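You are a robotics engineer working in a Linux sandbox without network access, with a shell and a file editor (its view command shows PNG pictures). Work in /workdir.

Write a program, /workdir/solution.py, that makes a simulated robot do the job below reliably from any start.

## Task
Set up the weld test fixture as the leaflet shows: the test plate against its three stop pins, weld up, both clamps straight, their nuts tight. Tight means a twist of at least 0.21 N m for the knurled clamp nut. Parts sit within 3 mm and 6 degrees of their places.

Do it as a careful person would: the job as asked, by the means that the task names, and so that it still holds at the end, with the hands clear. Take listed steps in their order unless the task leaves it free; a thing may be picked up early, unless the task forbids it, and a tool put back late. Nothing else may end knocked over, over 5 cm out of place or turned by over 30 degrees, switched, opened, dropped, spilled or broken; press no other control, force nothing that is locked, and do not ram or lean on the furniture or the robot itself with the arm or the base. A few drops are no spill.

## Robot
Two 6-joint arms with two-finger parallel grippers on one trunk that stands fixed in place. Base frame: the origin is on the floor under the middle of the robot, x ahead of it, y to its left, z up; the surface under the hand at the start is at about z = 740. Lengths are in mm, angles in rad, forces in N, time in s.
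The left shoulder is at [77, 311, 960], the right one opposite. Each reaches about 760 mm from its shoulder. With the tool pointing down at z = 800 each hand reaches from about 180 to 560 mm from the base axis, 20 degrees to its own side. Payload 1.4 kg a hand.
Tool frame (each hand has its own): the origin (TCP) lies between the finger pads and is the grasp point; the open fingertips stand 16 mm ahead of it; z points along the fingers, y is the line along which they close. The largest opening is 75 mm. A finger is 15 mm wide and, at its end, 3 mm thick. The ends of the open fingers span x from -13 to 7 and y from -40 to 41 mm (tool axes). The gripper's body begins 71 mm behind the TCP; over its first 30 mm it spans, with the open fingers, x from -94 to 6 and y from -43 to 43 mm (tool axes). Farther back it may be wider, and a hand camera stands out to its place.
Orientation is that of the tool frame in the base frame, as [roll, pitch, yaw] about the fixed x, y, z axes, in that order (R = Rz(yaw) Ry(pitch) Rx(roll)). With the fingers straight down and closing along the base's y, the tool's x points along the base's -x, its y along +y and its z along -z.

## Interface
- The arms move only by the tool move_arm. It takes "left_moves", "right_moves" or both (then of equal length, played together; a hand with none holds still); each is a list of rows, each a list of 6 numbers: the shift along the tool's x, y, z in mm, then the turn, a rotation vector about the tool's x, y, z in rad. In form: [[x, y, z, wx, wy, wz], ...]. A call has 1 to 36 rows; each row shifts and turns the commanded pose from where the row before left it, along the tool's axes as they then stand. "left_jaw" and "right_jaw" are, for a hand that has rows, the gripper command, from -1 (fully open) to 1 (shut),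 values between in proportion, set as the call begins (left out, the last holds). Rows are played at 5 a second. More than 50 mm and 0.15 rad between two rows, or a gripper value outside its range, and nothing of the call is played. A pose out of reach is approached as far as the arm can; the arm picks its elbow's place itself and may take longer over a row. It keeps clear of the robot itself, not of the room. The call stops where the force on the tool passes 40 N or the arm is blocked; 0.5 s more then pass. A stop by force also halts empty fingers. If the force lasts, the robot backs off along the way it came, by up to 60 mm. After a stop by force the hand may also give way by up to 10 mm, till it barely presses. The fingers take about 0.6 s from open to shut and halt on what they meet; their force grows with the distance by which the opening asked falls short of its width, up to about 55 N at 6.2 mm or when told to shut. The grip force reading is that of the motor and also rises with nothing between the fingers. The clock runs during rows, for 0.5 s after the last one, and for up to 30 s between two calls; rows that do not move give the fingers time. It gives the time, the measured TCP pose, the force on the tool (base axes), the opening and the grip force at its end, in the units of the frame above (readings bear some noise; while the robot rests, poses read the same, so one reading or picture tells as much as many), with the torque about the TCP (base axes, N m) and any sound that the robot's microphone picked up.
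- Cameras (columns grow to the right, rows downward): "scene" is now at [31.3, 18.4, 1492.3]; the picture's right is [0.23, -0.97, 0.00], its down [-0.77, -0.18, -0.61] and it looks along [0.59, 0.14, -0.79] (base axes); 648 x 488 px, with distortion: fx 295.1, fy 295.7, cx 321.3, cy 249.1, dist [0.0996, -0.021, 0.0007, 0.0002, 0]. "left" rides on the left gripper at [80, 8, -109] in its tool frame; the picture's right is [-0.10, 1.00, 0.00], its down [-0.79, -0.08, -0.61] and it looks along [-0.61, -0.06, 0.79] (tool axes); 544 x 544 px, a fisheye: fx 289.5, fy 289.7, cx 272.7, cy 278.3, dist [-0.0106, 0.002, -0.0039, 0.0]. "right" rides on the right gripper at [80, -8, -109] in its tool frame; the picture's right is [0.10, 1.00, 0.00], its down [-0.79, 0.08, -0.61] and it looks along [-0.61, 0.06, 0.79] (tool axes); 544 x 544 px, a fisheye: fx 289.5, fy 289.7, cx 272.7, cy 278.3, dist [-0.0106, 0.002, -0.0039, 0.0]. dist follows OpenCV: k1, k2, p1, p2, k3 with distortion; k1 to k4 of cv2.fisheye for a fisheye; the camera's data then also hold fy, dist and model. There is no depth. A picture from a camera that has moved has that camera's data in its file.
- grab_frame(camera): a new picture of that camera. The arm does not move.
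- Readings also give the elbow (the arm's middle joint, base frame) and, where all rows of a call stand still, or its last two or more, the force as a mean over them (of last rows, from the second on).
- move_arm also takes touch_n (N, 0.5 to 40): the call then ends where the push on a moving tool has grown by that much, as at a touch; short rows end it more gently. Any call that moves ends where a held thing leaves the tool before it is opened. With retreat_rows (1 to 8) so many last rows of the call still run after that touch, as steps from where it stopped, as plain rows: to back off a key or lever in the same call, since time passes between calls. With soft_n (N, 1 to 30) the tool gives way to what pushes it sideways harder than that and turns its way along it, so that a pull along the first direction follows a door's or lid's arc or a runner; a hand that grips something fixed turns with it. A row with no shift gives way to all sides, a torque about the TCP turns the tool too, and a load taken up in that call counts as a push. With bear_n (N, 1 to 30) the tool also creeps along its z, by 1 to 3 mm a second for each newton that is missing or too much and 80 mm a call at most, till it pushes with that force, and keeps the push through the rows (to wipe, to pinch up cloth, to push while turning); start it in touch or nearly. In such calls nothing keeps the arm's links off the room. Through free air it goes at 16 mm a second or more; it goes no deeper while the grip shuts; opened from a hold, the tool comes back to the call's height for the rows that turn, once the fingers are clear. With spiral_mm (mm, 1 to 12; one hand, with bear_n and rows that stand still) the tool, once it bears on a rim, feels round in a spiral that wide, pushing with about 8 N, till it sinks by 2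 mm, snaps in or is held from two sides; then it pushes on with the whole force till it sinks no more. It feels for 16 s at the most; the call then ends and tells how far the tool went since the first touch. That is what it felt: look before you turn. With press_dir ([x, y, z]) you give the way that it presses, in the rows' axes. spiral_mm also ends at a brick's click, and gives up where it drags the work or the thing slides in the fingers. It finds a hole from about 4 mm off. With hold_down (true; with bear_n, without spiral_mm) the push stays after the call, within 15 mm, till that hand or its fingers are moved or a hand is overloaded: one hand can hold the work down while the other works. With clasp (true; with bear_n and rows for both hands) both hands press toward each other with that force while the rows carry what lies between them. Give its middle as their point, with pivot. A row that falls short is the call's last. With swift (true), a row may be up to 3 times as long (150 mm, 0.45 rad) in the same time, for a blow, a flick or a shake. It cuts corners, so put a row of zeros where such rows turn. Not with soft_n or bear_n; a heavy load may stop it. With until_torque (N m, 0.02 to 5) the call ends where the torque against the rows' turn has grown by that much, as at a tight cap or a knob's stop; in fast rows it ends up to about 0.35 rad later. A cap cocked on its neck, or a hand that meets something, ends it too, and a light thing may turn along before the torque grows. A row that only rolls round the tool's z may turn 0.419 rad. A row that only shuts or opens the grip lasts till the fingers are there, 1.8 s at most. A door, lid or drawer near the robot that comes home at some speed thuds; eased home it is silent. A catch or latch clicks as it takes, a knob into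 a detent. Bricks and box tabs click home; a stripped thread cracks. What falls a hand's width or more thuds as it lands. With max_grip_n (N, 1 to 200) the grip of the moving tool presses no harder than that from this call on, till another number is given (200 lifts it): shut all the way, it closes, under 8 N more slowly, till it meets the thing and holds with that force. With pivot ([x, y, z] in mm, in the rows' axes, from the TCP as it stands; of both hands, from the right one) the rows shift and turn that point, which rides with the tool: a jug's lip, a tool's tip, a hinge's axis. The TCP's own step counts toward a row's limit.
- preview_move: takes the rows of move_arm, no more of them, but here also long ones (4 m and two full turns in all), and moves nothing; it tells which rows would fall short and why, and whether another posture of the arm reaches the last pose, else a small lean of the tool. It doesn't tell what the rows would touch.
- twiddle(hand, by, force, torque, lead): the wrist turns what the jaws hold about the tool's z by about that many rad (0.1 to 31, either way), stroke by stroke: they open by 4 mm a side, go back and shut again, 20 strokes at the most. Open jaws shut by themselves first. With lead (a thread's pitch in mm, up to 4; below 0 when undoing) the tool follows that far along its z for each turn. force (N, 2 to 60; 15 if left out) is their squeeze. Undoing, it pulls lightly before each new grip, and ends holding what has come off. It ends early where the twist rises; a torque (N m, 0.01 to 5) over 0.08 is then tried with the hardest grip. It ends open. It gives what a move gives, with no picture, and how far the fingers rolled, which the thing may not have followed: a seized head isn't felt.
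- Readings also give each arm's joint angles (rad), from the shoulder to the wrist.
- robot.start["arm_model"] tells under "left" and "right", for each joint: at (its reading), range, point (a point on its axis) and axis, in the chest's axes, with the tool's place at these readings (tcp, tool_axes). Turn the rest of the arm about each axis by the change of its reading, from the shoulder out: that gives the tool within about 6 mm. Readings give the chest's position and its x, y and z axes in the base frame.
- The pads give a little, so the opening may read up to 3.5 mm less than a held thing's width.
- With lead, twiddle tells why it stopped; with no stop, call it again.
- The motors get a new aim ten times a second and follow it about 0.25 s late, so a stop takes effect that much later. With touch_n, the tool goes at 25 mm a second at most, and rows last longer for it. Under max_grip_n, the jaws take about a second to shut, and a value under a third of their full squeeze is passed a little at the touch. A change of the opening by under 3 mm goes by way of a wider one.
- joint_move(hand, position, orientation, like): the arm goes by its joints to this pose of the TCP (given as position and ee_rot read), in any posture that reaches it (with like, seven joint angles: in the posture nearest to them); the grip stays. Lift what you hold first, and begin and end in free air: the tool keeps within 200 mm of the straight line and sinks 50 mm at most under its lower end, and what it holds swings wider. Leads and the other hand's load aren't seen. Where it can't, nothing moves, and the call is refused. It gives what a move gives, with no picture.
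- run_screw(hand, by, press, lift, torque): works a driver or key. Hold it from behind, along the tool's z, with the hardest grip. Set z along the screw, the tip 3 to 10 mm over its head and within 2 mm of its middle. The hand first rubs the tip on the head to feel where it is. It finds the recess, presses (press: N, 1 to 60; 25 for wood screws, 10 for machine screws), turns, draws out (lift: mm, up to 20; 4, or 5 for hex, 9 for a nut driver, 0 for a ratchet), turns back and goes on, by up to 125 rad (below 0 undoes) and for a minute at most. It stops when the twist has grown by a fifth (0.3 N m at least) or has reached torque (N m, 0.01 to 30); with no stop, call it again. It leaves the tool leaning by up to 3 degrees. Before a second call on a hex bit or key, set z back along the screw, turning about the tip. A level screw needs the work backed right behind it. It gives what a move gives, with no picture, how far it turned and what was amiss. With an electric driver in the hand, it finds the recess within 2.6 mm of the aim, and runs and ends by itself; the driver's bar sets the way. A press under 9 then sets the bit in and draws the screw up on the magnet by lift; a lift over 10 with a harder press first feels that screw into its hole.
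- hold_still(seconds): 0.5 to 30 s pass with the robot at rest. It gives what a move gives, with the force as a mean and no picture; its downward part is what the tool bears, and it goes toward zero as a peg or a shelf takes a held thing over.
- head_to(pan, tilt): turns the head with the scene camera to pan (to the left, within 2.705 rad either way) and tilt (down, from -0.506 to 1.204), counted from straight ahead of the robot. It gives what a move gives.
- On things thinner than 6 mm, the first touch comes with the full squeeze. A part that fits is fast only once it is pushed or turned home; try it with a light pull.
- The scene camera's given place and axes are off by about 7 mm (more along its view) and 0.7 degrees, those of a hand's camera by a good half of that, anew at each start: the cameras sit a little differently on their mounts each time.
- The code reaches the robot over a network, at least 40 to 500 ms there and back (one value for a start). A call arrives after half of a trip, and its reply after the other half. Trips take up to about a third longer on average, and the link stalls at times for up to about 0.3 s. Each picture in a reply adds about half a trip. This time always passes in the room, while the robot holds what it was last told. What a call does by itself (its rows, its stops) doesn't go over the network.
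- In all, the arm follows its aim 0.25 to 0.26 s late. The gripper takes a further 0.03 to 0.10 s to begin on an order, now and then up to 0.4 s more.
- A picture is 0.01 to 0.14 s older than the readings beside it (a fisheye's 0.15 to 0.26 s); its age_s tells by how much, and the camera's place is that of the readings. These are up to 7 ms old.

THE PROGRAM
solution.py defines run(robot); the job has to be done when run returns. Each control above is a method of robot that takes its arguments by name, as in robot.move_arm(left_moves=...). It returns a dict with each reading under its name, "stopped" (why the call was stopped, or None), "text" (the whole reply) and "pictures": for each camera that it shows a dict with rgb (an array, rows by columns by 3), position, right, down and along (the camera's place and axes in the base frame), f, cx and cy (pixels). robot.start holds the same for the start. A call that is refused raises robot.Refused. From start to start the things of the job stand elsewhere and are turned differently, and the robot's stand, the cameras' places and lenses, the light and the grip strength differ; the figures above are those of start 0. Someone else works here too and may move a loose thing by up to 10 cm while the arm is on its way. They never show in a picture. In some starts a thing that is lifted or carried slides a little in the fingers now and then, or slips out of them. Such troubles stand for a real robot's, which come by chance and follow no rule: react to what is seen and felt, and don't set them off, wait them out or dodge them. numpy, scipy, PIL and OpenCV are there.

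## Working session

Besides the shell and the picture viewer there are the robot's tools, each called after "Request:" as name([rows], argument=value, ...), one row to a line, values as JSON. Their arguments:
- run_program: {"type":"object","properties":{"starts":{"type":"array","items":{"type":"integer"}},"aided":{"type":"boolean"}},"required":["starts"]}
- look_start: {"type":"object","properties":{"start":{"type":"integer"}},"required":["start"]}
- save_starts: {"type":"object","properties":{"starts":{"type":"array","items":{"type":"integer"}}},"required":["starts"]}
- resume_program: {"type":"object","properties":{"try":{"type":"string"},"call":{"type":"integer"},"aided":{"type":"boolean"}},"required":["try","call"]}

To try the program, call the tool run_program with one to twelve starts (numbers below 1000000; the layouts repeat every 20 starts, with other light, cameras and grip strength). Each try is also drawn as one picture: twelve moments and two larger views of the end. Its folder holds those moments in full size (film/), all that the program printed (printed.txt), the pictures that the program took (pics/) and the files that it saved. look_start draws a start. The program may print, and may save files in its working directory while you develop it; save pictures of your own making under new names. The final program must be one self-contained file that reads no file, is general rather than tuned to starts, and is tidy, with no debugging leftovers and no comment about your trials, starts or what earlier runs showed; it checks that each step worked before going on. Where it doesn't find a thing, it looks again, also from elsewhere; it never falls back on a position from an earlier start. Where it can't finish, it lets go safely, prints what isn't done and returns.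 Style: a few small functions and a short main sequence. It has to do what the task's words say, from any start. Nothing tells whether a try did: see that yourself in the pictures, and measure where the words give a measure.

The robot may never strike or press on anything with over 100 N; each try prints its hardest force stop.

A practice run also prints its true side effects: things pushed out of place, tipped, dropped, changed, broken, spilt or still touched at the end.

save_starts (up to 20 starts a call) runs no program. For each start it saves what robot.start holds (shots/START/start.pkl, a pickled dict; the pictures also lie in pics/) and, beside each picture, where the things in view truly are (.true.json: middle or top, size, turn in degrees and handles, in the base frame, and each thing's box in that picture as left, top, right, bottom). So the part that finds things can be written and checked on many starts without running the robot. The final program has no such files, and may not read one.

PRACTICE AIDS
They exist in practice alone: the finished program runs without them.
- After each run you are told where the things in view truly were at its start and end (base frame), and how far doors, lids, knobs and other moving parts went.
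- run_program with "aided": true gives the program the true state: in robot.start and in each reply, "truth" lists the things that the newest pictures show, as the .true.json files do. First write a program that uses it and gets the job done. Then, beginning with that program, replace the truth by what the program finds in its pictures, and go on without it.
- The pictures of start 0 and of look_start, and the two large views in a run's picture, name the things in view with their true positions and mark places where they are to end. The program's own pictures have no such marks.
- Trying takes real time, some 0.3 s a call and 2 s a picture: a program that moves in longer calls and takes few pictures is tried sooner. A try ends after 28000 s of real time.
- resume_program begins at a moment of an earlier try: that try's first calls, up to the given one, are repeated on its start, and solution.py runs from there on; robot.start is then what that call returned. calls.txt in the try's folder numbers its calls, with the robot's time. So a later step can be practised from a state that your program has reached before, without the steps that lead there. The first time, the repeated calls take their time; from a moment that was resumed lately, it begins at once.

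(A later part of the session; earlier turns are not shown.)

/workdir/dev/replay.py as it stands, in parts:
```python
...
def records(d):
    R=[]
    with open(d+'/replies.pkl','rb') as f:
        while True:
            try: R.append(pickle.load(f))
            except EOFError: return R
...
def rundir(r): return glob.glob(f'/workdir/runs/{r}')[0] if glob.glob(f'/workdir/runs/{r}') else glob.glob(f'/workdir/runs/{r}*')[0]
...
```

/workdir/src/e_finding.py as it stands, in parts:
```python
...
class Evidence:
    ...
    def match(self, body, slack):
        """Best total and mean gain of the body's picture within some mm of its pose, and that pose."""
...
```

```bash
cd /workdir && cat src/d_arm.py src/f_cell.py
```

```text
# ---------------------------------------------------------------- arm kinematics

JOINT_RANGE = np.array([(-2.58, 3.02), (-1.53, 2.05), (.24, 3.05), (-1.53, 1.53), (.04, 3.10), (-2.05, 2.05)])
UPPER_ARM, FOREARM, ELBOW_STRAIGHT, WRIST_LINK = 264., 252.2, .2402, 74.
WRIST_TO_TOOL = np.array([44., 0., 166.4])
FLIP = np.diag([-1., 1, -1])


def forward(q, sign):
    """Tool poses, and the places of elbow, wrist pitch joint, wrist and wrist motor, for joint angles."""
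    q = np.moveaxis(np.asarray(q), -1, 0)
    out = np.stack([np.cos(q[0]), -sign * np.sin(q[0]), 0 * q[0]], -1)
    pitch = q[1] + q[2] + q[3]

    def link(length, angle):
        return length * (np.sin(angle)[..., None] * out + np.cos(angle)[..., None] * UP)

    elbow = (60, 300 * sign, 960) + 20 * out + link(UPPER_ARM, q[1])
    knuckle = elbow + link(FOREARM, q[1] + q[2] - ELBOW_STRAIGHT)
    wrist = knuckle + link(WRIST_LINK, pitch)
    R = (Rotation.from_euler("ZYX", np.stack([-sign * q[0], pitch - np.pi, sign * (q[4] - np.pi / 2)], -1))
         * Rotation.from_rotvec(sign * q[5][..., None] * UP)).as_matrix() @ FLIP
    return pose(R, wrist + R @ WRIST_TO_TOOL), (elbow, knuckle, wrist, wrist + link(75, pitch - np.pi / 2))


def inverse(T, sign, offsets=0.):
    """Joint angles for tool poses, and how far (rad) they stay from limits and full stretch."""
    R = T[..., :3, :3]
    wrist = T[..., :3, 3] - R @ WRIST_TO_TOOL - (60, 300 * sign, 960)
    heading = np.arctan2(wrist[..., 1], wrist[..., 0])
    rest = (Rotation.from_rotvec(-heading[..., None] * UP) * Rotation.from_matrix(R @ FLIP)).as_matrix()
    pitch = np.arctan2(rest[..., 0, 2], rest[..., 2, 2]) + np.pi
    swing, roll = -np.arcsin(rest[..., 1, 2].clip(-1, 1)), np.arctan2(rest[..., 1, 0], rest[..., 1, 1])
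    x, z = norm(wrist[..., :2]) - 20 - WRIST_LINK * np.sin(pitch), wrist[..., 2] - WRIST_LINK * np.cos(pitch)
    cosine = (x * x + z * z - UPPER_ARM ** 2 - FOREARM ** 2) / (2 * UPPER_ARM * FOREARM)
    bend = np.arccos(cosine.clip(-1, 1))
    lift = np.arctan2(x, z) - np.arctan2(FOREARM * np.sin(bend), UPPER_ARM + FOREARM * np.cos(bend))
    elbow = bend + ELBOW_STRAIGHT
    q = np.stack([-sign * heading, lift, elbow, pitch - lift - elbow, sign * swing + np.pi / 2, sign * roll], -1) - offsets
    spare = np.minimum(q - JOINT_RANGE[:, 0], JOINT_RANGE[:, 1] - q) - (.1, .1, .3, .08, .15, .08)
    return q, spare.min(-1) - np.maximum(cosine - 1, 0) * 10


class Calibration:
    """Kalman filter for how the true tool pose differs from the one that the motors report.

    Its state holds joint offsets, shift and lean of the arm's base, sag under weight, a tool offset, a drift that
    fades as the arm moves, and for the first joint, which no weight preloads, the backlash and where it stands in it.
    """
    OFFSET, SHIFT, LEAN, SAG, TOOL, DRIFT = (slice(*ends) for ends in itertools.pairwise((0, 6, 9, 11, 16, 22, 28)))
    BACKLASH, SLACK = 28, 29
    DRIFT_SIZE = np.array([.7, .7, .7, .002, .002, .002])

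    def __init__(self, sign):
        self.sign, self.state = sign, np.zeros(30)
        self.state[self.SAG], self.state[self.BACKLASH] = (-.003, -.003, -.003, -.008, -.002), .0025
        self.cov = np.diag(np.r_[.015, .015, .015, .05, .03, .02, 10, 10, 8, .008, .008, .001, .003, .003, .004, .001,
                                 2, 2, 2.5, [.006] * 3, self.DRIFT_SIZE, .0006, .002] ** 2)

    def joint_errors(self, q, state):
        heights = forward(q + np.eye(7, 6, -1) * 1e-3, self.sign)[0][:, 2] @ (-44, 0, -110, 1)
        levers, sag = (heights[1:] - heights[0]) * 10, state[self.SAG]
        errors = state[self.OFFSET] + np.r_[state[self.SLACK], sag[:4] * levers[1:5], 0]
        errors[4] += sag[4] * np.tanh(levers[4] / .05)
        return errors

    def base(self, state):
        """The base's shift is counted so that joint offsets cancel in the middle of the workspace."""
        middle = np.array([.2, .6, 1.4, .9, 1.57, .2])
        read, true = forward([middle, middle + state[self.OFFSET]], self.sign)[0][:, :3, 3]
        return turned(pose(p=state[self.SHIFT] + read - true), np.r_[state[self.LEAN], 0], read)

    def true_pose(self, reading, change=0.):
        state, q = self.state + change, inverse(reading, self.sign)[0]
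        T = forward(q + self.joint_errors(q + state[self.OFFSET], state), self.sign)[0]
        return nudged(self.base(state) @ T, state[self.TOOL] + state[self.DRIFT])

    def joints_for(self, T):
        bare = inv(self.base(self.state)) @ T @ inv(nudged(np.eye(4), self.state[self.TOOL] + self.state[self.DRIFT]))
        return inverse(bare, self.sign, self.state[self.OFFSET])

    def commands_for(self, start, poses):
        """Commands that take up the backlash where the first joint must turn, and else rest in its middle."""
        commands, yaw = [], self.joints_for(start)[0][0]
        for q in self.joints_for(np.array(poses))[0]:
            way = np.sign(q[0] - yaw) * (abs(q[0] - yaw) > .0007)
            yaw, links = q[0] if way else yaw, q + self.state[self.OFFSET]
            motors = links - self.joint_errors(links, self.state)
            motors[0] = q[0] + way * self.state[self.BACKLASH]
            commands.append(forward(motors, self.sign)[0])
        return commands

    def moved(self, distance, yaw_steps):
        keep = np.exp(-.02 - distance / 100)
        change, noise = np.eye(30), np.zeros(30)
        change[self.DRIFT] *= keep
        noise[self.DRIFT] = self.DRIFT_SIZE * np.sqrt(1 - keep ** 2)
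        slack, backlash = self.state[[self.SLACK, self.BACKLASH]]
        noise[self.SLACK] = .0004
        for step in yaw_steps:
            slack -= step
            if abs(slack) > backlash:
                side, noise[self.SLACK] = (.2 * np.sign(step), .002) if abs(step) > .012 else (np.sign(slack), .0005)
                slack, change[self.SLACK] = side * backlash, side * change[self.BACKLASH]
        self.state, self.cov = change @ self.state, change @ self.cov @ change.T + np.diag(noise ** 2)
        self.state[self.SLACK] = slack

    def slopes(self, reading):
        T = self.true_pose(reading)
        return np.stack([twist_between(T, self.true_pose(reading, d)) for d in np.eye(30) * 1e-4], 1) * 1e4

    def spread(self, reading):
        H = self.slopes(reading)
        return np.sqrt(np.diag(H @ self.cov @ H.T))

    def observe(self, reading, seen, information, doubt):
        """Takes in a tool pose seen by the camera; doubt says how many times more drift than usual was needed to find it."""
        H = self.slopes(reading)
        self.cov[self.DRIFT, self.DRIFT] += np.diag(doubt * self.DRIFT_SIZE) ** 2
        noise = np.linalg.inv(information + np.diag([1e-3] * 3 + [10] * 3)) + np.diag([.1] * 3 + [.0005] * 3) ** 2
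        gain = self.cov @ H.T @ np.linalg.inv(H @ self.cov @ H.T + noise)
        self.state = self.state + gain @ twist_between(self.true_pose(reading), seen)
        self.cov = self.cov - gain @ H @ self.cov


# ---------------------------------------------------------------- one arm

STILL = [0.] * 6


def rows_between(A, B, step, turn, sign):
    """Rows for move_arm that lead straight from pose A to pose B, slowly where the elbow has much to do."""
    twist, elbow = twist_between(A, B), np.ptp(inverse(np.array([A, B]), sign)[0][:, 2])
    n = int(max(norm(twist[:3]) / step, 220 * elbow / step, norm(twist[3:]) / turn)) + 1
    return [np.r_[rot(-twist[3:] * i / n) @ twist[:3], twist[3:]] / n for i in range(n)]


def rounded(rows):
    """Rows in the robot's own steps of 0.1 mm; what is rounded off goes into the next row that moves."""
    rest = np.eye(4)
    for row in np.array(rows):
        rest = nudged(rest, row)
        row = np.r_[rest[:3, 3].round(1), rotvec(rest[:3, :3]).round(4)] if row.any() else row
        rest = inv(nudged(np.eye(4), row)) @ rest
        yield row.tolist()


class Arm:
    """An arm with its gripper and camera. T is the best estimate of the true tool pose."""

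    def __init__(self, robot, side):
        self.robot, self.side, self.sign = robot, side, 1 if side == "left" else -1
        self.calibration, self.shoulder = Calibration(self.sign), np.array([60, 300 * self.sign, 960])
        self.held = self.grip = self.least_opening = self.other = None
        self.take(robot.start)
        self.estimate()
        self.command, self.free_moves, self.settled = self.reading, 0, True
        self.given_mount = self.mount = inv(self.reading) @ View(robot.start["pictures"][side]).T

    def take(self, reply):
        self.reading = pose(Rotation.from_euler("xyz", reply[self.side + "_ee_rot"]).as_matrix(),
                            reply[self.side + "_position"])
        self.force, self.torque = (np.array(reply[self.side + name]) for name in ("_ft_force", "_ft_torque"))
        self.opening, self.stopped = reply[self.side + "_grip_width"], reply["stopped"]

    def estimate(self):
        self.T = self.calibration.true_pose(self.reading)
        if self.held:
            self.held.T = self.T @ self.grip

    def carry(self, view):
        """Sets a view of this hand's camera where the arm now holds it."""
        self.estimate()
        view.T, view.hands = self.T @ self.mount, [self.body(), self.other.body()]
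        return view

    def load(self):
        return apply(self.grip, self.held.outline()) if self.held else None

    def play(self, rows, opening=None, **options):
        """Plays rows from the commanded pose on, and keeps track of that pose."""
        if opening is not None:
            options[self.side + "_jaw"] = float(np.clip(1 - opening / 37.5, -1, 1))
        for start in range(0, len(rows), 36):
            batch, before, self.settled = list(rounded(rows[start:start + 36])), self.reading, False
            path = list(itertools.accumulate(np.array(batch), nudged, initial=self.command))
            self.take(self.robot.move_arm(**{self.side + "_moves": batch}, **options))
            self.command = self.reading if self.stopped else path[-1]
            yaws = inverse(np.array([before, *([] if self.stopped else path[1:-1]), self.reading]), self.sign)[0][:, 0]
            self.calibration.moved(sum(norm(row[:3]) + 150 * norm(row[3:]) for row in batch), np.diff(yaws))
            self.estimate()
            if self.stopped:
                self.free_moves = 0
                break
        if self.held and self.opening < self.least_opening:
            part, self.held = self.held, None
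            raise Lost(part)

    def move(self, *poses, step=30., turn=.13, wait=0, rest=0, free=True, **options):
        """Goes straight through true tool poses. In free air the reading corrects the remembered command."""
        aims = [self.command] + self.calibration.commands_for(self.T, poses)
        rows = [row for a, b in itertools.pairwise(aims) for row in rows_between(a, b, step, turn, self.sign)]
        self.play([STILL] * wait + rows + [STILL] * rest, **options)
        if free:
            self.free_moves += 1
            miss = twist_between(self.command, self.reading)
            self.command = nudged(self.command, miss * (.7 if norm(miss[:3]) > 7 else 1 / min(self.free_moves + 1, 15)))

    def follow(self, path):
        """Goes along closely spaced poses, skipping those that a row can span, and slows down at the end."""
        kept = [path[0]]
        for here, ahead in itertools.pairwise(path[1:]):
            twist = twist_between(kept[-1], ahead)
            if norm(twist[:3]) > 25 or norm(twist[3:]) > .11:
                kept.append(here)
        last = twist_between(kept[-1], path[-1])
        self.move(*kept[1:], *(nudged(kept[-1], last * s) for s in (.65, 1)), rest=1)

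    def reach(self, T, step=4.):
        """Moves, then aims beyond the pose by as much as the soft joints fall short of it; gives that aim."""
        aim, short = T, np.zeros(3)
        for _ in range(3):
            aim = shifted(aim, np.clip(.8 * short, (-12, -12, -1), 12))
            self.move(aim, step=step, free=False)
            short = (apply(T, PINCH) - apply(self.T, PINCH)) * (1, 1, .6)
            if norm(short) < 1.5 or self.stopped:
                break
        return aim

    def set_jaws(self, opening, rows=3, **options):
        self.play([STILL] * rows, opening, **options)

    def body(self, T=None):
        """The hand and forearm as solids, for hiding things in pictures and for keeping clear of them."""
        T = self.T if T is None else T
        elbow, knuckle, wrist, motor = (apply(inv(T), p) for p in forward(inverse(T, self.sign)[0], self.sign)[1])
        half = max(self.opening / 2 + 34, 45)
        lens, behind = apply(self.mount, [(0, 0, -.5), (0, 0, -22)])
        return Body("hand", [*fingers(self.opening), prism(rectangle(-94, 8, -half, half), -72, -52, "hand"),
                             prism(rectangle(-94, 6, -45, 45), -101, -72, "hand"),
                             prism(circle(33, -44, 0, 8), -200, -101, "hand"),
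                             beam(lens - 2 * self.mount[:3, 2], behind, 11), beam(behind, np.array([-20., 0, -125]), 5),
                             beam(elbow, knuckle, 40), beam(knuckle, wrist, 48),
                             beam(wrist, 1.45 * motor - .45 * wrist, 40)], T=T)

    def spheres(self, tools, opening):
        """Centres (for each tool pose), radii and wanted clearances of spheres that cover the hand and forearm."""
        rows = []
        for z in (14, 9, 4, -2, -9, -17, -26, -36, -46, -56):
            far, inner, outer = (np.interp(-z, [-f[0] for f in FINGER], [f[i] for f in FINGER]) for i in (1, 2, 3))
            r = min((outer - inner) / 2, 6)
            rows += [(x, side * (opening / 2 + y), z, r) for side in (1, -1)
                     for x in np.linspace(far + r, 6.5 - r, int((6.5 - far) / (5 + r)) + 2)
                     for y in np.linspace(inner + r, outer - r, int((outer - inner) / 12.1) + 1)]
        half = max(opening / 2 + 24, 35)
        rows += [(x, y, -62, 11) for x in np.linspace(-84, -2, 6) for y in np.linspace(-half, half, 8)]
        rows += [(x, y, -86, 16) for x in np.linspace(-79, -9, 4) for y in np.linspace(-30, 30, 4)]
        rows += [(-44, 0, z, 33) for z in (-115, -140, -166)]
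        camera = apply(self.mount, list(itertools.product((-5.5, 5.5), (-5.5, 5.5), (-4, -15))))
        rows += [(*c, 5.5) for c in camera] + [(*c, 7) for c in np.linspace(camera.mean(0), (-20, 0, -125), 10)]
        rows = np.array(rows)
        elbow, knuckle, wrist, motor = forward(inverse(tools, self.sign)[0], self.sign)[1]
        links = np.stack([motor, knuckle, (knuckle + wrist) / 2, .75 * knuckle + .25 * elbow, (knuckle + elbow) / 2], 1)
        centres = np.concatenate([rows[:, :3] @ tools[:, :3, :3].transpose(0, 2, 1) + tools[:, None, :3, 3], links], 1)
        return centres, np.r_[rows[:, 3], [48] * 5], np.r_[np.minimum(1 + .08 * (14 - rows[:, 2]), 10), [15] * 5]


# ---------------------------------------------------------------- seeing and moving in the work cell

def line(A, B, step=12., turn=.1):
    """Poses along the straight way from A to B."""
    twist = twist_between(A, B)
    n = int(max(norm(twist[:3]) / step, norm(twist[3:]) / turn)) + 1
    return np.array([nudged(A, twist * s) for s in np.linspace(0, 1, n + 1)])


def raised(T, height):
    return shifted(T, UP * height)


class Cell:
    """The robot and what it knows of the things on the bench."""

    def __init__(self, robot):
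        self.robot = robot
        self.arms = self.left, self.right = Arm(robot, "left"), Arm(robot, "right")
        self.left.other, self.right.other = self.right, self.left
        self.fixture = make("fixture")
        self.things, self.placed, self.calibrated = [make("trunk", np.eye(4))], [], False
        self.displaced = {}  # where things stood before the work shifted them

    def without(self, *bodies):
        return [b for b in self.things if b not in bodies]

    def scene_picture(self, pan=0.):
        self.robot.head_to(pan=pan, tilt=.95)
        view = View(self.robot.grab_frame(camera="scene")["pictures"]["scene"])
        if self.fixture in self.things:
            self.anchor(view, np.array([12, 12, 3, .002, .002, .012]), frame=self.fixture.T)
        view.hands = [arm.body() for arm in self.arms]
        return view

    def picture(self, arm):
        """A hand picture, taken once both arms have come to rest."""
        for _ in range(8):
            if arm.settled and arm.other.settled:
                break
            reply = self.robot.hold_still(seconds=.5)
            for each in self.arms:
                each.settled = norm(each.reading[:3, 3] - reply[each.side + "_position"]) < .8
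                each.take(reply)
                each.estimate()
        view = View(self.robot.grab_frame(camera=arm.side)["pictures"][arm.side])
        arm.reading = view.T @ inv(arm.given_mount)
        return arm.carry(view)

    def anchor(self, view, spread, enough=.5, frame=None):
        """Corrects the view's pose by the fixture, if that shows well."""
        before = [(mover, mover.T) for mover in (view, *view.hands)]
        fit = Fit([view], [self.fixture], self.things, spread, of_camera=True, frame=frame)
        if fit.share > enough and fit.count > 40:
            return fit
        for mover, T in before:
            mover.T = T
        return None

    def look(self, arm):
        """A hand picture; where it shows the fixture, it also calibrates the arm."""
        view = self.picture(arm)
        #D was = arm.T
        for doubt, enough in ((0, .5), (7, .65)):
            fit = self.anchor(view, 1.3 * arm.calibration.spread(arm.reading) + doubt * Calibration.DRIFT_SIZE, enough)
            if fit:
                arm.calibration.observe(arm.reading, view.T @ inv(arm.mount), fit.information, doubt)
                view.anchored = True
                #D if doubt: note("  DOUBT")
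                break
        #D arm.estimate(); note("  look", arm.side, bool(fit) and "%.2f/%d" % (fit.share, fit.count), tw(was, arm.T))
        return arm.carry(view)

    def clearance(self, arm, tools, opening, things, load=None, floor=BENCH_Z):
        """For each tool pose, the room in mm between each bit of the hand or its load and the things or bench."""
        centres, radii, wanted = arm.spheres(tools, opening)
        radii = radii + wanted
        if load is not None:
            centres = np.concatenate([centres, load @ tools[:, :3, :3].transpose(0, 2, 1) + tools[:, None, :3, 3]], 1)
            radii = np.r_[radii, np.zeros(len(load))]
        room = np.minimum(centres[..., 2] - floor - radii, 25)
        radii = np.broadcast_to(radii, room.shape)
        for body in things:
            local = apply(inv(body.T), centres)
            for solid in body.solids:
                near = norm(local - solid.middle) < solid.radius + radii + room
                room[near] = np.minimum(room[near], solid.distance(local[near]) - radii[near] - 12 * (body.kind == "hand"))
        return room

    def route(self, arm, goal, height):
        """Up to a height, drawn in as far as reach demands, across by the joints, and down to the goal."""
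        def top(T):
            inward = unit((arm.shoulder - apply(T, -WRIST_TO_TOOL)) * (1, 1, 0))
            poses = shifted(raised(T, max(height - T[2, 3], 0)), np.outer(range(0, 150, 5), inward))
            return poses[np.minimum(arm.calibration.joints_for(poses)[1], min(arm.calibration.joints_for(T)[1], 0)).argmax()]

        start = arm.calibration.true_pose(arm.command)
        tops = top(start), top(goal)
        joints = inverse(np.array(tops), arm.sign)[0]
        across = forward(np.linspace(*joints, int(np.abs(joints[1] - joints[0]).max() / .03) + 2), arm.sign)[0]
        return np.concatenate([line(start, tops[0]), across, line(tops[1], goal)])

    def ready_jaws(self, arm, opening):
        """Lifts the hand until nothing is in the fingers' way, and sets their opening."""
        tools = shifted(arm.T, np.outer(range(0, 90, 10), UP))
        room = np.min([self.clearance(arm, tools, width, self.things).min(1) for width in np.linspace(arm.opening, opening, 6)], 0)
        level = np.minimum(room, 4).argmax()
        if level:
            arm.move(tools[level], step=15)
        arm.set_jaws(opening, 2)

    def travel(self, arm, goal, opening=None, make_way=True):
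        """Moves by the lowest way that keeps clear of everything; the other arm makes way or is avoided."""
        if opening is not None and abs(opening - arm.opening) > 2:
            self.ready_jaws(arm, opening)
        things, best = self.without(arm.held) + ([] if make_way else [arm.other.body()]), (-np.inf, None)
        for height in (0, 810, 830, 855, 880, 920, 970, 1030):
            path = self.route(arm, goal, height)
            room = self.clearance(arm, path, arm.opening, things, arm.load()).min(1)
            gone = np.r_[0, np.cumsum(norm(np.diff(path[:, :2, 3], axis=0)))]
            wanted = np.minimum(np.minimum(room[0] + .3 * gone, room[-1] + .3 * (gone[-1] - gone)) - 4, 15)
            spare = arm.calibration.joints_for(path)[1]
            merit = min((room - wanted).min(), 100 * (spare.min() - min(spare[0], spare[-1], 0) + .08))
            best = best_of([best, (merit, path)])
            if merit >= 0:
                break
        #D note("  travel", arm.side, goal[:3, 3], "top %.0f" % best[1][:, 2, 3].max(), "merit %.1f" % best[0])
        if best[0] < -14:
            raise Trouble(f"no free way for the {arm.side} arm")
        if make_way and self.clearance(arm, best[1], arm.opening, [arm.other.body()], arm.load(), floor=0).min() < 8:
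            self.park(arm.other)
        arm.follow(best[1])
        if arm.stopped:
            raise Trouble(f"the {arm.side} arm was stopped on its way")

    def park(self, arm):
        goal = aimed((260, 460 * arm.sign, 990), 0, 0)
        if norm(arm.T[:3, 3] - goal[:3, 3]) > 40:
            self.travel(arm, goal, make_way=False)

    def calibrate(self, arm):
        """Learns where the camera sits by the fingers, and where the arm is by the fixture."""
        views, side = [], arm.sign
        for place, heading, tilt in (((-200, 220, 170), -45, 10), ((-90, 150, 130), -45, 30), ((-130, 50, 130), -10, 35),
                                     ((-40, 170, 130), -60, 50), ((-230, 120, 120), -30, 20), ((-150, 300, 130), -60, 15)):
            self.travel(arm, aimed(apply(self.fixture.T, np.multiply(place, (1, side, 1))), side * heading * DEG, tilt * DEG), 75)
            views.append(self.look(arm))
        if sum(view.anchored for view in views) < 3:
            raise Trouble(f"the {arm.side} camera does not find the fixture")

    def find_mount(self, arm):
        """Fits the open fingers to the hand's own pictures of the bare bench."""
        views = []
        for y in (440, 360):
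            self.travel(arm, aimed((330, y * arm.sign, 920), 0, -15 * DEG), 75)
            views.append(self.picture(arm))
            views[-1].T, views[-1].hands = arm.given_mount, []
        model = Body("fingers", fingers(arm.opening, "black"), T=np.eye(4))
        fit = Fit(views, [model], [], np.array([5, 5, 5, .007, .007, .007]), frame=arm.given_mount)
        #D note("mount", arm.side, "%.2f" % fit.share, fit.change * U6)
        if fit.share > .4:
            arm.mount = inv(model.T) @ arm.given_mount
```

```bash
cd /workdir && grep -E "^(93[89]|94[0-7]) " runs/025_start117/log.txt | cut -c1-200; cat > tmp/r1.py <<'E'
import sys; sys.path.insert(0,'/workdir/dev')
from replay import *
R=records(rundir('025_start117')); i=-1
for n,k,r in R:
    i+=1+(r.get('extra',0) if isinstance(r,dict) else 0)
    if 938<=i<=947: print(i,n,{a:(len(b) if isinstance(b,list) else b) for a,b in k.items()}, r['right_position'],r['right_ee_rot'],r['right_joint angles'],r['right_grip_width'],r['stopped'],[l for l in r['text'].split('\n') if 'sound' in l or 'short' in l or 'reach' in l])
E
python3 tmp/r1.py; cat src/h_planning.py
```

```text
938   rub 4 [-7.  -5.8] [ 1.3  0.1 27.8  2.3 -5.5  0.5] [ 0.3  3.5 10.1]
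939 TROUBLE the washer does not go in ['do_step', 'set_round', 'mate']
939   travel right [408.7   0.4 765.5] top 1030 merit 4.0
939   travel left [260. 460. 990.] top 990 merit 10.0
944   set down [-72.8 -79.2  37.   67.9 -18.8  28.4] [-4.1 -2.6  0.5]
946   travel right [ 260. -460.  990.] top 990 merit 8.0
938 move_arm {'right_moves': 1} [553.9, -76.3, 847.7] [-1.305, 1.433, -0.885] [0.442, 0.901, 0.0, 2.185, -1.552, 1.59, -0.133] 20.8 None []
939 move_arm {'right_moves': 9} [553.9, -74.7, 851.0] [-1.351, 1.436, -0.927] [0.443, 0.883, 0.0, 2.187, -1.527, 1.59, -0.131] 20.8 None []
940 move_arm {'left_moves': 35} [553.7, -74.6, 850.8] [-1.356, 1.437, -0.932] [0.445, 0.883, 0.0, 2.187, -1.527, 1.59, -0.131] 20.8 None []
941 move_arm {'right_moves': 36} [365.5, -28.0, 851.7] [-2.737, -0.023, 1.823] [0.567, 0.927, 0.0, 1.068, 1.527, 1.429, 1.854] 20.8 None ['right hand out of reach, approached as far as the arm can: row 36 (row 36: joint 4 at its end (1 is at the shoulder); short by 8.0 mm and 0.087 rad)']
942 move_arm {'right_moves': 34} [362.6, -30.6, 851.5] [-2.725, -0.017, 1.808] [0.565, 0.916, 0.0, 1.093, 1.525, 1.426, 1.866] 20.8 None ['right hand out of reach, approached as far as the arm can: row 1 (row 1: joint 4 at its end (1 is at the shoulder); short by 8.0 mm and 0.087 rad)']
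943 move_arm {'right_moves': 36} [334.9, -61.0, 806.5] [-2.601, 0.206, 1.705] [0.579, 0.969, 0.0, 1.216, 1.529, 1.508, 2.056] 20.8 None []
944 move_arm {'right_moves': 18} [327.1, -82.3, 783.7] [-2.534, 0.262, 1.71] [0.553, 1.019, 0.0, 1.253, 1.522, 1.536, 2.056] 20.8 None []
945 move_arm {'right_moves': 3, 'max_grip_n': 200, 'right_jaw': 0.19199999999999995} [327.4, -82.0, 783.9] [-2.534, 0.264, 1.71] [0.555, 1.021, 0.0, 1.25, 1.525, 1.538, 2.058] 29.7 None []
946 move_arm {'right_moves': 27} [376.0, -97.4, 835.5] [2.925, -0.639, 2.466] [0.227, 0.803, 0.0, 1.56, 1.019, 0.939, 0.897] 29.7 None []
947 move_arm {'right_moves': 23} [449.4, -168.5, 803.0] [2.479, -0.597, 2.995] [0.03, 1.318, 0.0, 0.789, 1.503, 0.819, 0.199] 29.7 None ['right hand out of reach, approached as far as the arm can: row 6 (row 6: joint 4 at its end (1 is at the shoulder); short by 20.0 mm and 0.087 rad)']
# ---------------------------------------------------------------- choosing grips

YAWS = np.array([flat(yaw=a * DEG) for a in range(-180, 180, 6)])
SETBACKS = dict(plate=(0, 10), clamp=(0, 16))
HARD = 30.  # effort from which a pose counts as out of reach


def pinching(point, heading, tilt):
    """Tool poses that pinch a point with the finger corners that lie lowest."""
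    corner = np.multiply.outer(np.clip(1.4 + 6 * np.sin(tilt), -2, PINCH[0]), (1, 0, 0)) + PINCH * UP
    return aimed(point, heading, tilt) @ pose(p=-corner)


def grid(*axes):
    return np.array(list(itertools.product(*axes)), float).T


def holds(part):
    """Tool poses in the part's frame that grip it squarely, and how much each is disliked."""
    middle, headings = part.solids[0].middle[2], (0,) if part.kind in ROUND else (0, np.pi)
    setback, heading, pitch = grid(SETBACKS.get(part.kind, (0,)), headings, np.arange(-180, 180, 3) * DEG)
    height = middle - min(2, middle / 4) * np.sign(np.cos(pitch))
    return pinching(np.c_[-setback * np.cos(heading), 0 * height, height], heading, pitch), setback / 40


def effort(cell, arm, tools, opening, things):
    """How awkward each tool pose is, by the joints' limits and the room around the hand."""
    shape, tools = tools.shape[:-2], tools.reshape(-1, 4, 4)
    q, spare = arm.calibration.joints_for(tools)
    spare = np.minimum(spare, arm.calibration.joints_for(raised(tools, 50))[1] + .05)
    cost = (np.maximum(.2 - spare, 0) / .13) ** 2 + .7 * q[:, 5] ** 2 + (np.arccos(-.999 * tools[:, 2, 2]) - .55) ** 2
    reached = (spare > -.06) & (tools[:, 2, 2] < -.1)
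    for some in np.array_split(np.flatnonzero(reached), reached.sum() // 500 + 1) if reached.any() else ():
        room = cell.clearance(arm, tools[some], opening, things)
        cost[some] += np.maximum(-room.min(1), 0) ** 2 + .2 * np.exp(-np.maximum(room, 0) / 3).sum(1)
    return np.where(reached, cost, np.inf).reshape(shape)


def open_width(part):
    return WIDTH[part.kind] * 1.2 + 13


def resting(part, R):
    """The pose in which the part, turned by R, touches the plane z = 0."""
    return pose(R, -UP * (part.outline() @ R[2]).min())


def upright(part):
    return part.T[2, 2] > .7


def free_spot(things):
    return max(grid(range(300, 480, 20), range(-120, 121, 20), [BENCH_Z]).T,
               key=lambda p: min(gap(p + 5 * UP, things), 85) - .25 * norm(p[:2] - (400, 0)))


def stopovers(part, things):
    """Poses (rest by yaw) on a free spot of the bench where a part can be gripped anew by either hand."""
    spot, quarters = free_spot(things), range(1 if upright(part) or part.kind not in ROUND else 4)
    return np.array([shifted(YAWS[::2] @ resting(part, rot((0, k * np.pi / 2, 0))), spot) for k in quarters])


def taking(cell, part, T):
    """The poses that look like T, and for each the effort of gripping the part there, by arm, pose and hold."""
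    starts = np.array([S for S in T @ YAWS if abs(S[2, 1]) < .06] if part.kind in ROUND else [T])
    tools, own = holds(part)
    return starts, own + [effort(cell, arm, starts[:, None] @ tools, open_width(part), cell.without(part)) for arm in cell.arms]


def plan(cell, part, goals, dislike):
    """The next leg of the easiest way to one of the goals: arm, hold, first and last pose, and whether it is the last leg."""
    things, (tools, own), (starts, take) = cell.without(part), holds(part), taking(cell, part, part.T)

    def efforts(poses, opening):
        return np.array([effort(cell, arm, poses[:, None] @ tools, opening, things) for arm in cell.arms])

    put = efforts(goals, WIDTH[part.kind] + 7) + np.reshape(dislike, (-1, 1))
    ends, onward = goals, put
    if (take.min(1) + put.min(1)).min() > 6:
        stops = stopovers(part, things)
        ends, via = np.concatenate([goals, *stops]), efforts(np.concatenate(stops), open_width(part))
        if part.kind in PEGS:
            via[:, :stops.shape[1]] = np.inf  # a peg does not stand on its shank
        for _ in range(3):
            rest = (via + own + onward.min(1)[:, None]).min((0, 2)).reshape(stops.shape[:2]) + 2
            if part.kind in ROUND:
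                rest[::2] = rest[::2].min(1, keepdims=True)
            onward = np.concatenate([put, via + rest.reshape(-1, 1)], 1)
    total = take.min(1) + onward.min(1)
    arm, hold = np.unravel_index(total.argmin(), total.shape)
    start, end = take[arm, :, hold].argmin(), onward[arm, :, hold].argmin()
    #D note("  plan", part.kind, cell.arms[arm].side, "take %.1f on %.1f" % (take[arm, start, hold], onward[arm, end, hold]), "direct %.1f" % (take.min(1) + put.min(1)).min(), "from", ht(starts[start] @ tools[hold]), "to", ht(ends[end] @ tools[hold]), end < len(goals))
    if total.min() > 2 * HARD:
        raise Trouble(f"no grip brings the {part.kind} to its place")
    return cell.arms[arm], tools[hold], starts[start], ends[end], end < len(goals)


def worth(arm, T, points, things, other_eye):
    """How well the hand's camera sees the points from a tool pose: from near by, unhidden, and across another view."""
    camera = T @ arm.mount
    eye, sight = camera[:3, 3], points - camera[:3, 3]
    seen = (cast(eye, unit(sight), things + [arm.body(T)])[0] > norm(sight) - 1) & (unit(sight) @ camera[:3, 2] > .66)
    across = 1 if other_eye is None else norm(np.cross(unit(points.mean(0) - other_eye), unit(sight.mean(0))))
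    return seen.mean() * min(across, .85) / max(norm(sight.mean(0)), 190)


def look_closely(cell, points, other_eye=None):
    """A picture of some points on the bench or fixture, from an easy pose of either hand."""
    back, heading, tilt = grid((0, 50, 110, 180), np.arange(-90, 91, 18) * DEG, np.arange(5, 66, 15) * DEG)
    x, y, _ = points.mean(0)
    tools = pinching(np.c_[x - back * np.cos(heading), y - back * np.sin(heading), 855 + 0 * back], heading, tilt)
    cost = np.array([effort(cell, arm, tools, 75, cell.things) + back / 100 for arm in cell.arms]).ravel()
    choices = [(cell.arms[i // len(tools)], tools[i % len(tools)], cost[i]) for i in np.argsort(cost)[:70] if cost[i] < 8]
    if not choices:
        raise Trouble("a part lies out of reach")
    arm, tool, _ = max(choices, key=lambda c: worth(*c[:2], points, cell.things, other_eye) / (15 + c[2]))
    cell.travel(arm, tool, 75)
    return cell.look(arm)


def patch_of(point, radius):
    return at_height(circle(radius, *point[:2], 12), point[2] + 6)


def watch(cell, worker, part):
    """Brings the other hand's camera to where it sees the part across the worker's own line of sight."""
    helper, points, things = worker.other, apply(part.T, part.outline()), cell.without(part)
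    target, hands = points.mean(0), [worker.body(raised(worker.T, h)) for h in (0, -50, 50)]
    bearing, dip, distance, turn, tilt = grid(np.arange(16, 101, 14) * -helper.sign * DEG, (.4, .7), (220, 270, 330, 420),
                                              (0, .4 * helper.sign), (1.15, 1.35))
    tools = aimed(target - aimed((0, 0, 0), bearing, np.pi / 2 - dip)[:, :3, 2] * distance[:, None], bearing + turn, tilt - dip)
    tools = np.concatenate([[helper.T], tools @ pose(p=-helper.mount[:3, 3])])
    fine = (helper.calibration.joints_for(tools)[1] > .03) & (cell.clearance(helper, tools, 75, things + hands).min(1) > 15)
    eye = (worker.T @ worker.mount)[:3, 3]
    ranked = sorted(np.flatnonzero(fine), key=lambda i: -(1 if i else 1.25) * worth(helper, tools[i], points, things + hands[:1], eye))
    #D note("  watch", ranked[:3], fine.sum())
    for i in itertools.takewhile(bool, ranked[:20]):  # those that are better than staying
        with contextlib.suppress(Trouble):
            return cell.travel(helper, tools[i], 75, make_way=False)
```

```bash
cd /workdir && rm -f tmp/a.png; ./lg 025_start117 640 676 | cut -c1-140 | tail -12; python3 dev/pics.py 025_start117:609:272:272:300 025_start117:610:272:240:220 025_start117:673:272:272:300 025_start117:674:272:240:220 025_start117:897:272:272:300 025_start117:898:272:240:220
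```

```text
661   rub 4 [-7. -5.] [ 6.8  0.1 16.1  1.9 -4.6 -0.1] [4.4 0.6 0.8]
662   rub 4 [-7. -3.] [ 6.9  0.4 15.7  1.5 -4.4 -0.5] [-0.8 -0.6  4.7]
663   rub 4 [-7.  -1.1] [ 6.8  0.9 15.7  1.2 -4.4 -0.7] [-1.5 -1.7  4.8]
664   rub 4 [-7.  -0.7] [ 6.8  0.9 15.7  1.2 -4.4 -0.7] [-1.3 -3.   4.8]
665   rub 4 [-7.  -0.4] [ 6.8  1.  15.4  1.1 -4.4 -0.9] [-4.9 -4.   6.5]
666   rub 4 [-7.  -0.1] [ 6.8  1.  15.4  1.1 -4.4 -0.9] [-4.1 -3.8  7.4]
667   rub 4 [-7.  -2.1] [ 6.9  1.1 15.8  1.3 -4.4 -0.5] [-0.7  0.7  2.7]
668   rub 4 [-7.  -4.1] [ 7.6  0.1 15.7  1.5 -4.3 -0.5] [0.4 0.5 4.8]
674   measure washer 0.7 0 0 0.33/13 [-0.5 -0.2  0.9 -0.   0.1 -0. ]
674   hover [ 0.2 -0.8 31.5 -0.2  0.4  0. ] [ 1.4  0.7 -2.3]
675   rub 26.30000020806033 [0. 0.] [ 3.2  1.3 27.1  0.2 -0.8  0.1] [ 0.1 -0.3  2.3]
676   rub 26.30000020806033 [-2.  -1.3] [ 3.1  1.2 27.8  0.5 -1.4  0.1] [ 7.4  4.4 -0.6]
```

View /workdir/tmp/a.png

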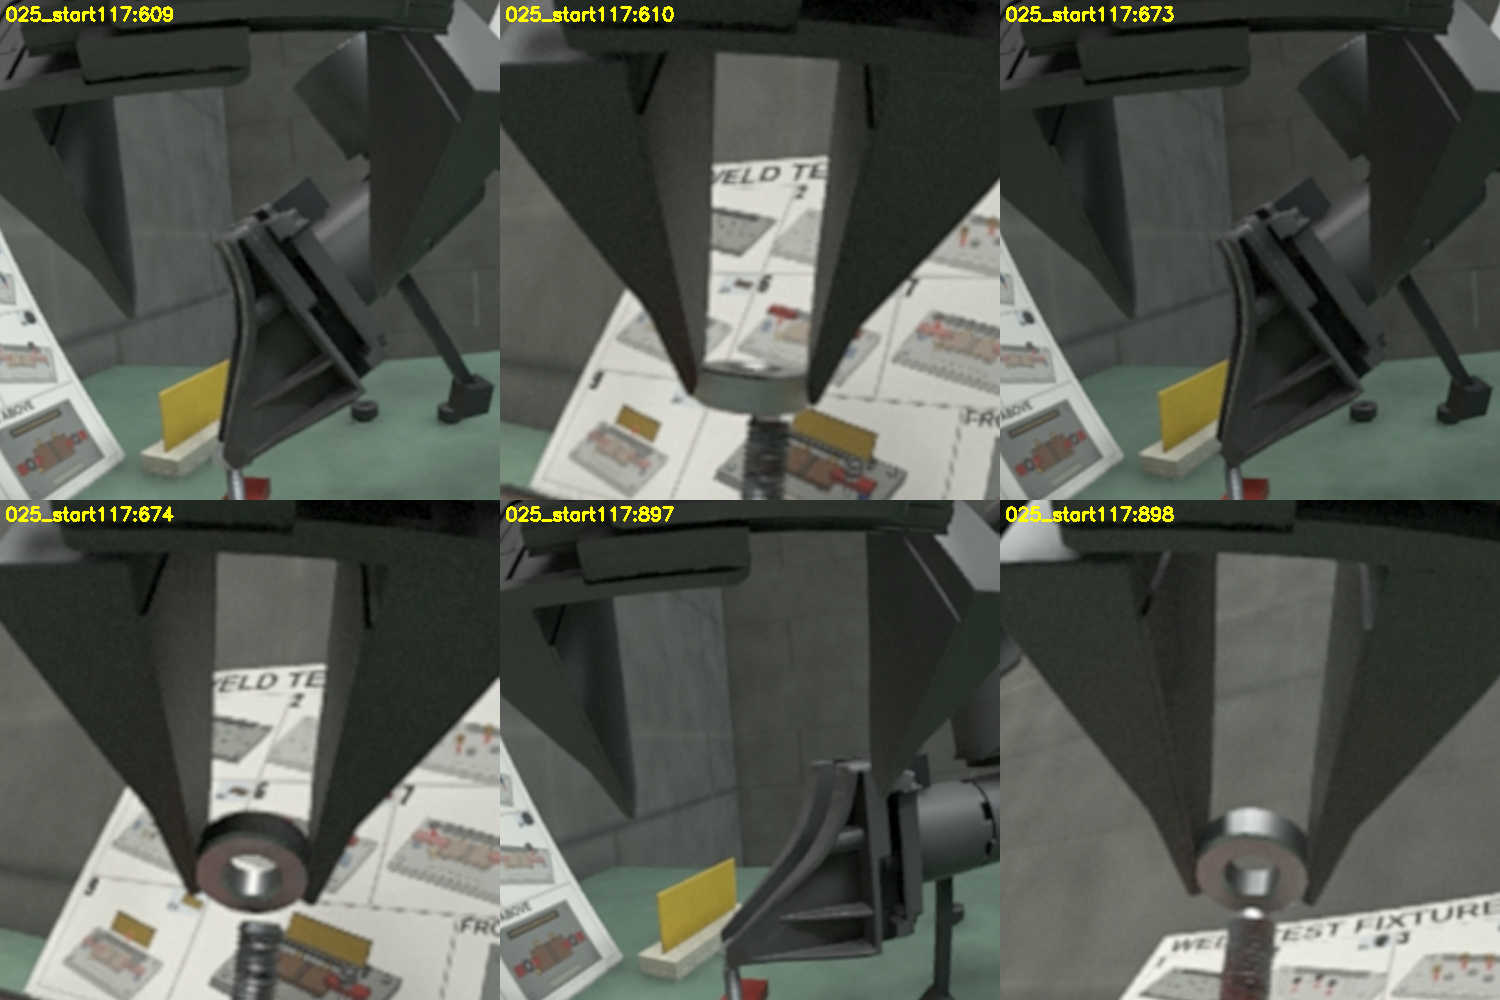

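```bash
cd /workdir && cat > tmp/s1.py <<'E'
import glob,re,collections
rows=[]
for f in sorted(glob.glob('runs/0[12][0-9]_start*/log.txt')):
    if int(f[5:8])<14: continue
    L=open(f).read().split('\n'); last=None; cur=None
    for l in L:
        m=re.match(r'(\d+)   measure (\w+) (\S+) (\S+) (\S+) ([\d.]+)/(\d+)',l)
        if m: last=(m[2],float(m[6]),int(m[7]),int(m[1]))
        if re.match(r'\d+   hover',l):
            if cur: rows.append(cur+['fail'])
            cur=[f[5:-8],*last,0]
        if re.match(r'\d+   rub',l) and cur: cur[-1]+=1
        if cur and ('TROUBLE' in l): rows.append(cur+['trouble']); cur=None
        if cur and ('refit' in l or 'RESULT' in l): rows.append(cur+['ok']); cur=None
import numpy as np
for k in ('button','pin','post','clamp','washer','nut'):
    r=[x for x in rows if x[1]==k]
    ok=[x for x in r if x[-1]=='ok']
    print(k,len(r),'ok',len(ok),'share pct',np.percentile([x[2] for x in ok],[0,1,3,10,50]),'count',np.percentile([x[3] for x in ok],[0,1,3,10,50]),'rubs',np.percentile([x[5] for x in ok],[50,75,90,97,100]))
    for x in r:
        if x[-1]!='ok' or x[2]<.42: print('   ',x)
E
python3 tmp/s1.py
```

```text
button 149 ok 143 share pct [0.68 0.68 0.7  0.74 0.85] count [24. 27. 28. 31. 37.] rubs [ 2.    2.    2.    6.74 14.  ]
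    ['020_start63', 'button', 0.74, 38, 74, 0, 'fail']
    ['020_start63', 'button', 0.83, 38, 80, 0, 'fail']
    ['020_start63', 'button', 0.73, 33, 86, 0, 'fail']
    ['020_start63', 'button', 0.76, 33, 147, 0, 'fail']
    ['020_start69', 'button', 0.96, 44, 75, 0, 'fail']
    ['021_start97', 'button', 0.91, 35, 132, 38, 'fail']
pin 146 ok 141 share pct [0.68  0.702 0.74  0.77  0.84 ] count [21. 25. 31. 36. 42.] rubs [ 2.   2.   2.   6.6 18. ]
    ['020_start69', 'pin', 0.72, 33, 167, 0, 'fail']
    ['020_start69', 'pin', 0.84, 40, 174, 0, 'fail']
    ['020_start69', 'pin', 0.74, 34, 181, 0, 'fail']
    ['020_start69', 'pin', 0.8, 39, 188, 0, 'fail']
    ['020_start76', 'pin', 0.88, 45, 189, 0, 'fail']
post 101 ok 94 share pct [0.69   0.69   0.7058 0.76   0.83  ] count [22.   35.02 40.37 45.   51.  ] rubs [ 2.    2.    2.    2.63 20.  ]
    ['020_start60', 'post', 0.8, 45, 271, 0, 'fail']
    ['020_start69', 'post', 0.86, 52, 308, 0, 'fail']
    ['020_start76', 'post', 0.91, 58, 252, 0, 'fail']
    ['021_start94', 'post', 0.84, 51, 248, 38, 'fail']
    ['024_start100', 'post', 0.82, 49, 291, 39, 'fail']
    ['024_start100', 'post', 0.84, 50, 336, 39, 'fail']
    ['024_start107', 'post', 0.77, 47, 311, 38, 'fail']
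clamp 144 ok 94 share pct [0.6    0.6093 0.6358 0.7    0.79  ] count [58.   58.93 60.   63.   73.5 ] rubs [ 2.    2.    8.   16.47 36.  ]
    ['020_start60', 'clamp', 0.79, 69, 491, 0, 'fail']
    ['020_start61', 'clamp', 0.7, 90, 440, 0, 'fail']
    ['020_start61', 'clamp', 0.7, 87, 446, 0, 'fail']
    ['020_start61', 'clamp', 0.71, 90, 452, 0, 'fail']
    ['020_start61', 'clamp', 0.7, 88, 458, 0, 'fail']
    ['020_start61', 'clamp', 0.7, 89, 464, 0, 'fail']
    ['020_start61', 'clamp', 0.69, 88, 470, 0, 'fail']
    ['020_start61', 'clamp', 0.71, 91, 476, 0, 'fail']
    ['020_start61', 'clamp', 0.73, 94, 482, 0, 'fail']
    ['020_start63', 'clamp', 0.82, 81, 441, 0, 'fail']
    ['020_start64', 'clamp', 0.84, 79, 471, 0, 'fail']
    ['020_start64', 'clamp', 0.85, 80, 477, 0, 'fail']
    ['020_start65', 'clamp', 0.77, 58, 448, 0, 'fail']
    ['020_start65', 'clamp', 0.75, 57, 454, 0, 'fail']
    ['020_start65', 'clamp', 0.77, 57, 460, 0, 'fail']
    ['020_start65', 'clamp', 0.79, 59, 466, 0, 'fail']
    ['020_start65', 'clamp', 0.77, 57, 472, 0, 'fail']
    ['020_start65', 'clamp', 0.78, 58, 478, 0, 'fail']
    ['020_start65', 'clamp', 0.75, 57, 484, 0, 'fail']
    ['020_start65', 'clamp', 0.73, 55, 490, 0, 'fail']
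    ['020_start65', 'clamp', 0.77, 58, 496, 0, 'fail']
    ['020_start65', 'clamp', 0.81, 61, 502, 0, 'fail']
    ['020_start65', 'clamp', 0.79, 60, 508, 0, 'fail']
    ['020_start65', 'clamp', 0.77, 58, 514, 0, 'fail']
    ['020_start65', 'clamp', 0.78, 59, 520, 0, 'fail']
    ['020_start65', 'clamp', 0.76, 57, 526, 0, 'trouble']
    ['020_start65', 'clamp', 0.84, 69, 568, 0, 'fail']
    ['020_start65', 'clamp', 0.82, 68, 574, 0, 'fail']
    ['020_start78', 'clamp', 0.67, 63, 478, 0, 'fail']
    ['020_start78', 'clamp', 0.68, 65, 484, 0, 'fail']
    ['020_start78', 'clamp', 0.67, 63, 490, 0, 'fail']
    ['020_start78', 'clamp', 0.7, 66, 496, 0, 'fail']
    ['020_start78', 'clamp', 0.66, 63, 502, 0, 'fail']
    ['020_start78', 'clamp', 0.64, 60, 508, 0, 'fail']
    ['020_start78', 'clamp', 0.69, 65, 514, 0, 'fail']
    ['020_start79', 'clamp', 0.68, 61, 538, 0, 'fail']
    ['021_start92', 'clamp', 0.85, 78, 438, 39, 'fail']
    ['021_start95', 'clamp', 0.79, 74, 457, 39, 'fail']
    ['024_start101', 'clamp', 0.56, 59, 429, 39, 'fail']
    ['024_start101', 'clamp', 0.53, 55, 474, 38, 'fail']
    ['024_start101', 'clamp', 0.53, 55, 517, 39, 'fail']
    ['024_start101', 'clamp', 0.54, 57, 561, 38, 'fail']
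    ['024_start101', 'clamp', 0.55, 57, 604, 38, 'trouble']
    ['024_start101', 'clamp', 0.6, 62, 692, 39, 'fail']
    ['024_start105', 'clamp', 0.78, 64, 547, 38, 'fail']
    ['024_start105', 'clamp', 0.81, 68, 591, 36, 'fail']
    ['024_start105', 'clamp', 0.76, 64, 633, 37, 'fail']
    ['024_start105', 'clamp', 0.75, 62, 676, 39, 'fail']
    ['025_start116', 'clamp', 0.81, 65, 573, 39, 'fail']
    ['025_start123', 'clamp', 0.87, 67, 456, 39, 'fail']
washer 108 ok 94 share pct [0.45   0.5244 0.5479 0.59   0.69  ] count [19.   32.02 36.58 41.   48.  ] rubs [ 2.    2.    2.    3.21 18.  ]
    ['020_start67', 'washer', 0.45, 30, 658, 0, 'fail']
    ['020_start78', 'washer', 0.5, 38, 589, 0, 'fail']
    ['021_start97', 'washer', 0.64, 47, 650, 40, 'fail']
    ['021_start97', 'washer', 0.48, 32, 695, 39, 'fail']
    ['021_start97', 'washer', 0.49, 29, 739, 40, 'fail']
    ['021_start97', 'washer', 0.45, 26, 784, 40, 'fail']
    ['021_start97', 'washer', 0.44, 21, 829, 43, 'trouble']
    ['025_start117', 'washer', 0.73, 56, 610, 58, 'fail']
    ['025_start117', 'washer', 0.33, 13, 674, 39, 'fail']
    ['025_start117', 'washer', 0.3, 12, 719, 39, 'fail']
    ['025_start117', 'washer', 0.41, 24, 764, 39, 'fail']
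    ['025_start117', 'washer', 0.3, 17, 809, 38, 'fail']
    ['025_start117', 'washer', 0.47, 26, 853, 39, 'fail']
    ['025_start117', 'washer', 0.57, 31, 898, 40, 'trouble']
nut 94 ok 94 share pct [0.61   0.6565 0.6858 0.76   0.85  ] count [50.   51.86 55.   62.   71.  ] rubs [2. 2. 2. 2. 2.]
```

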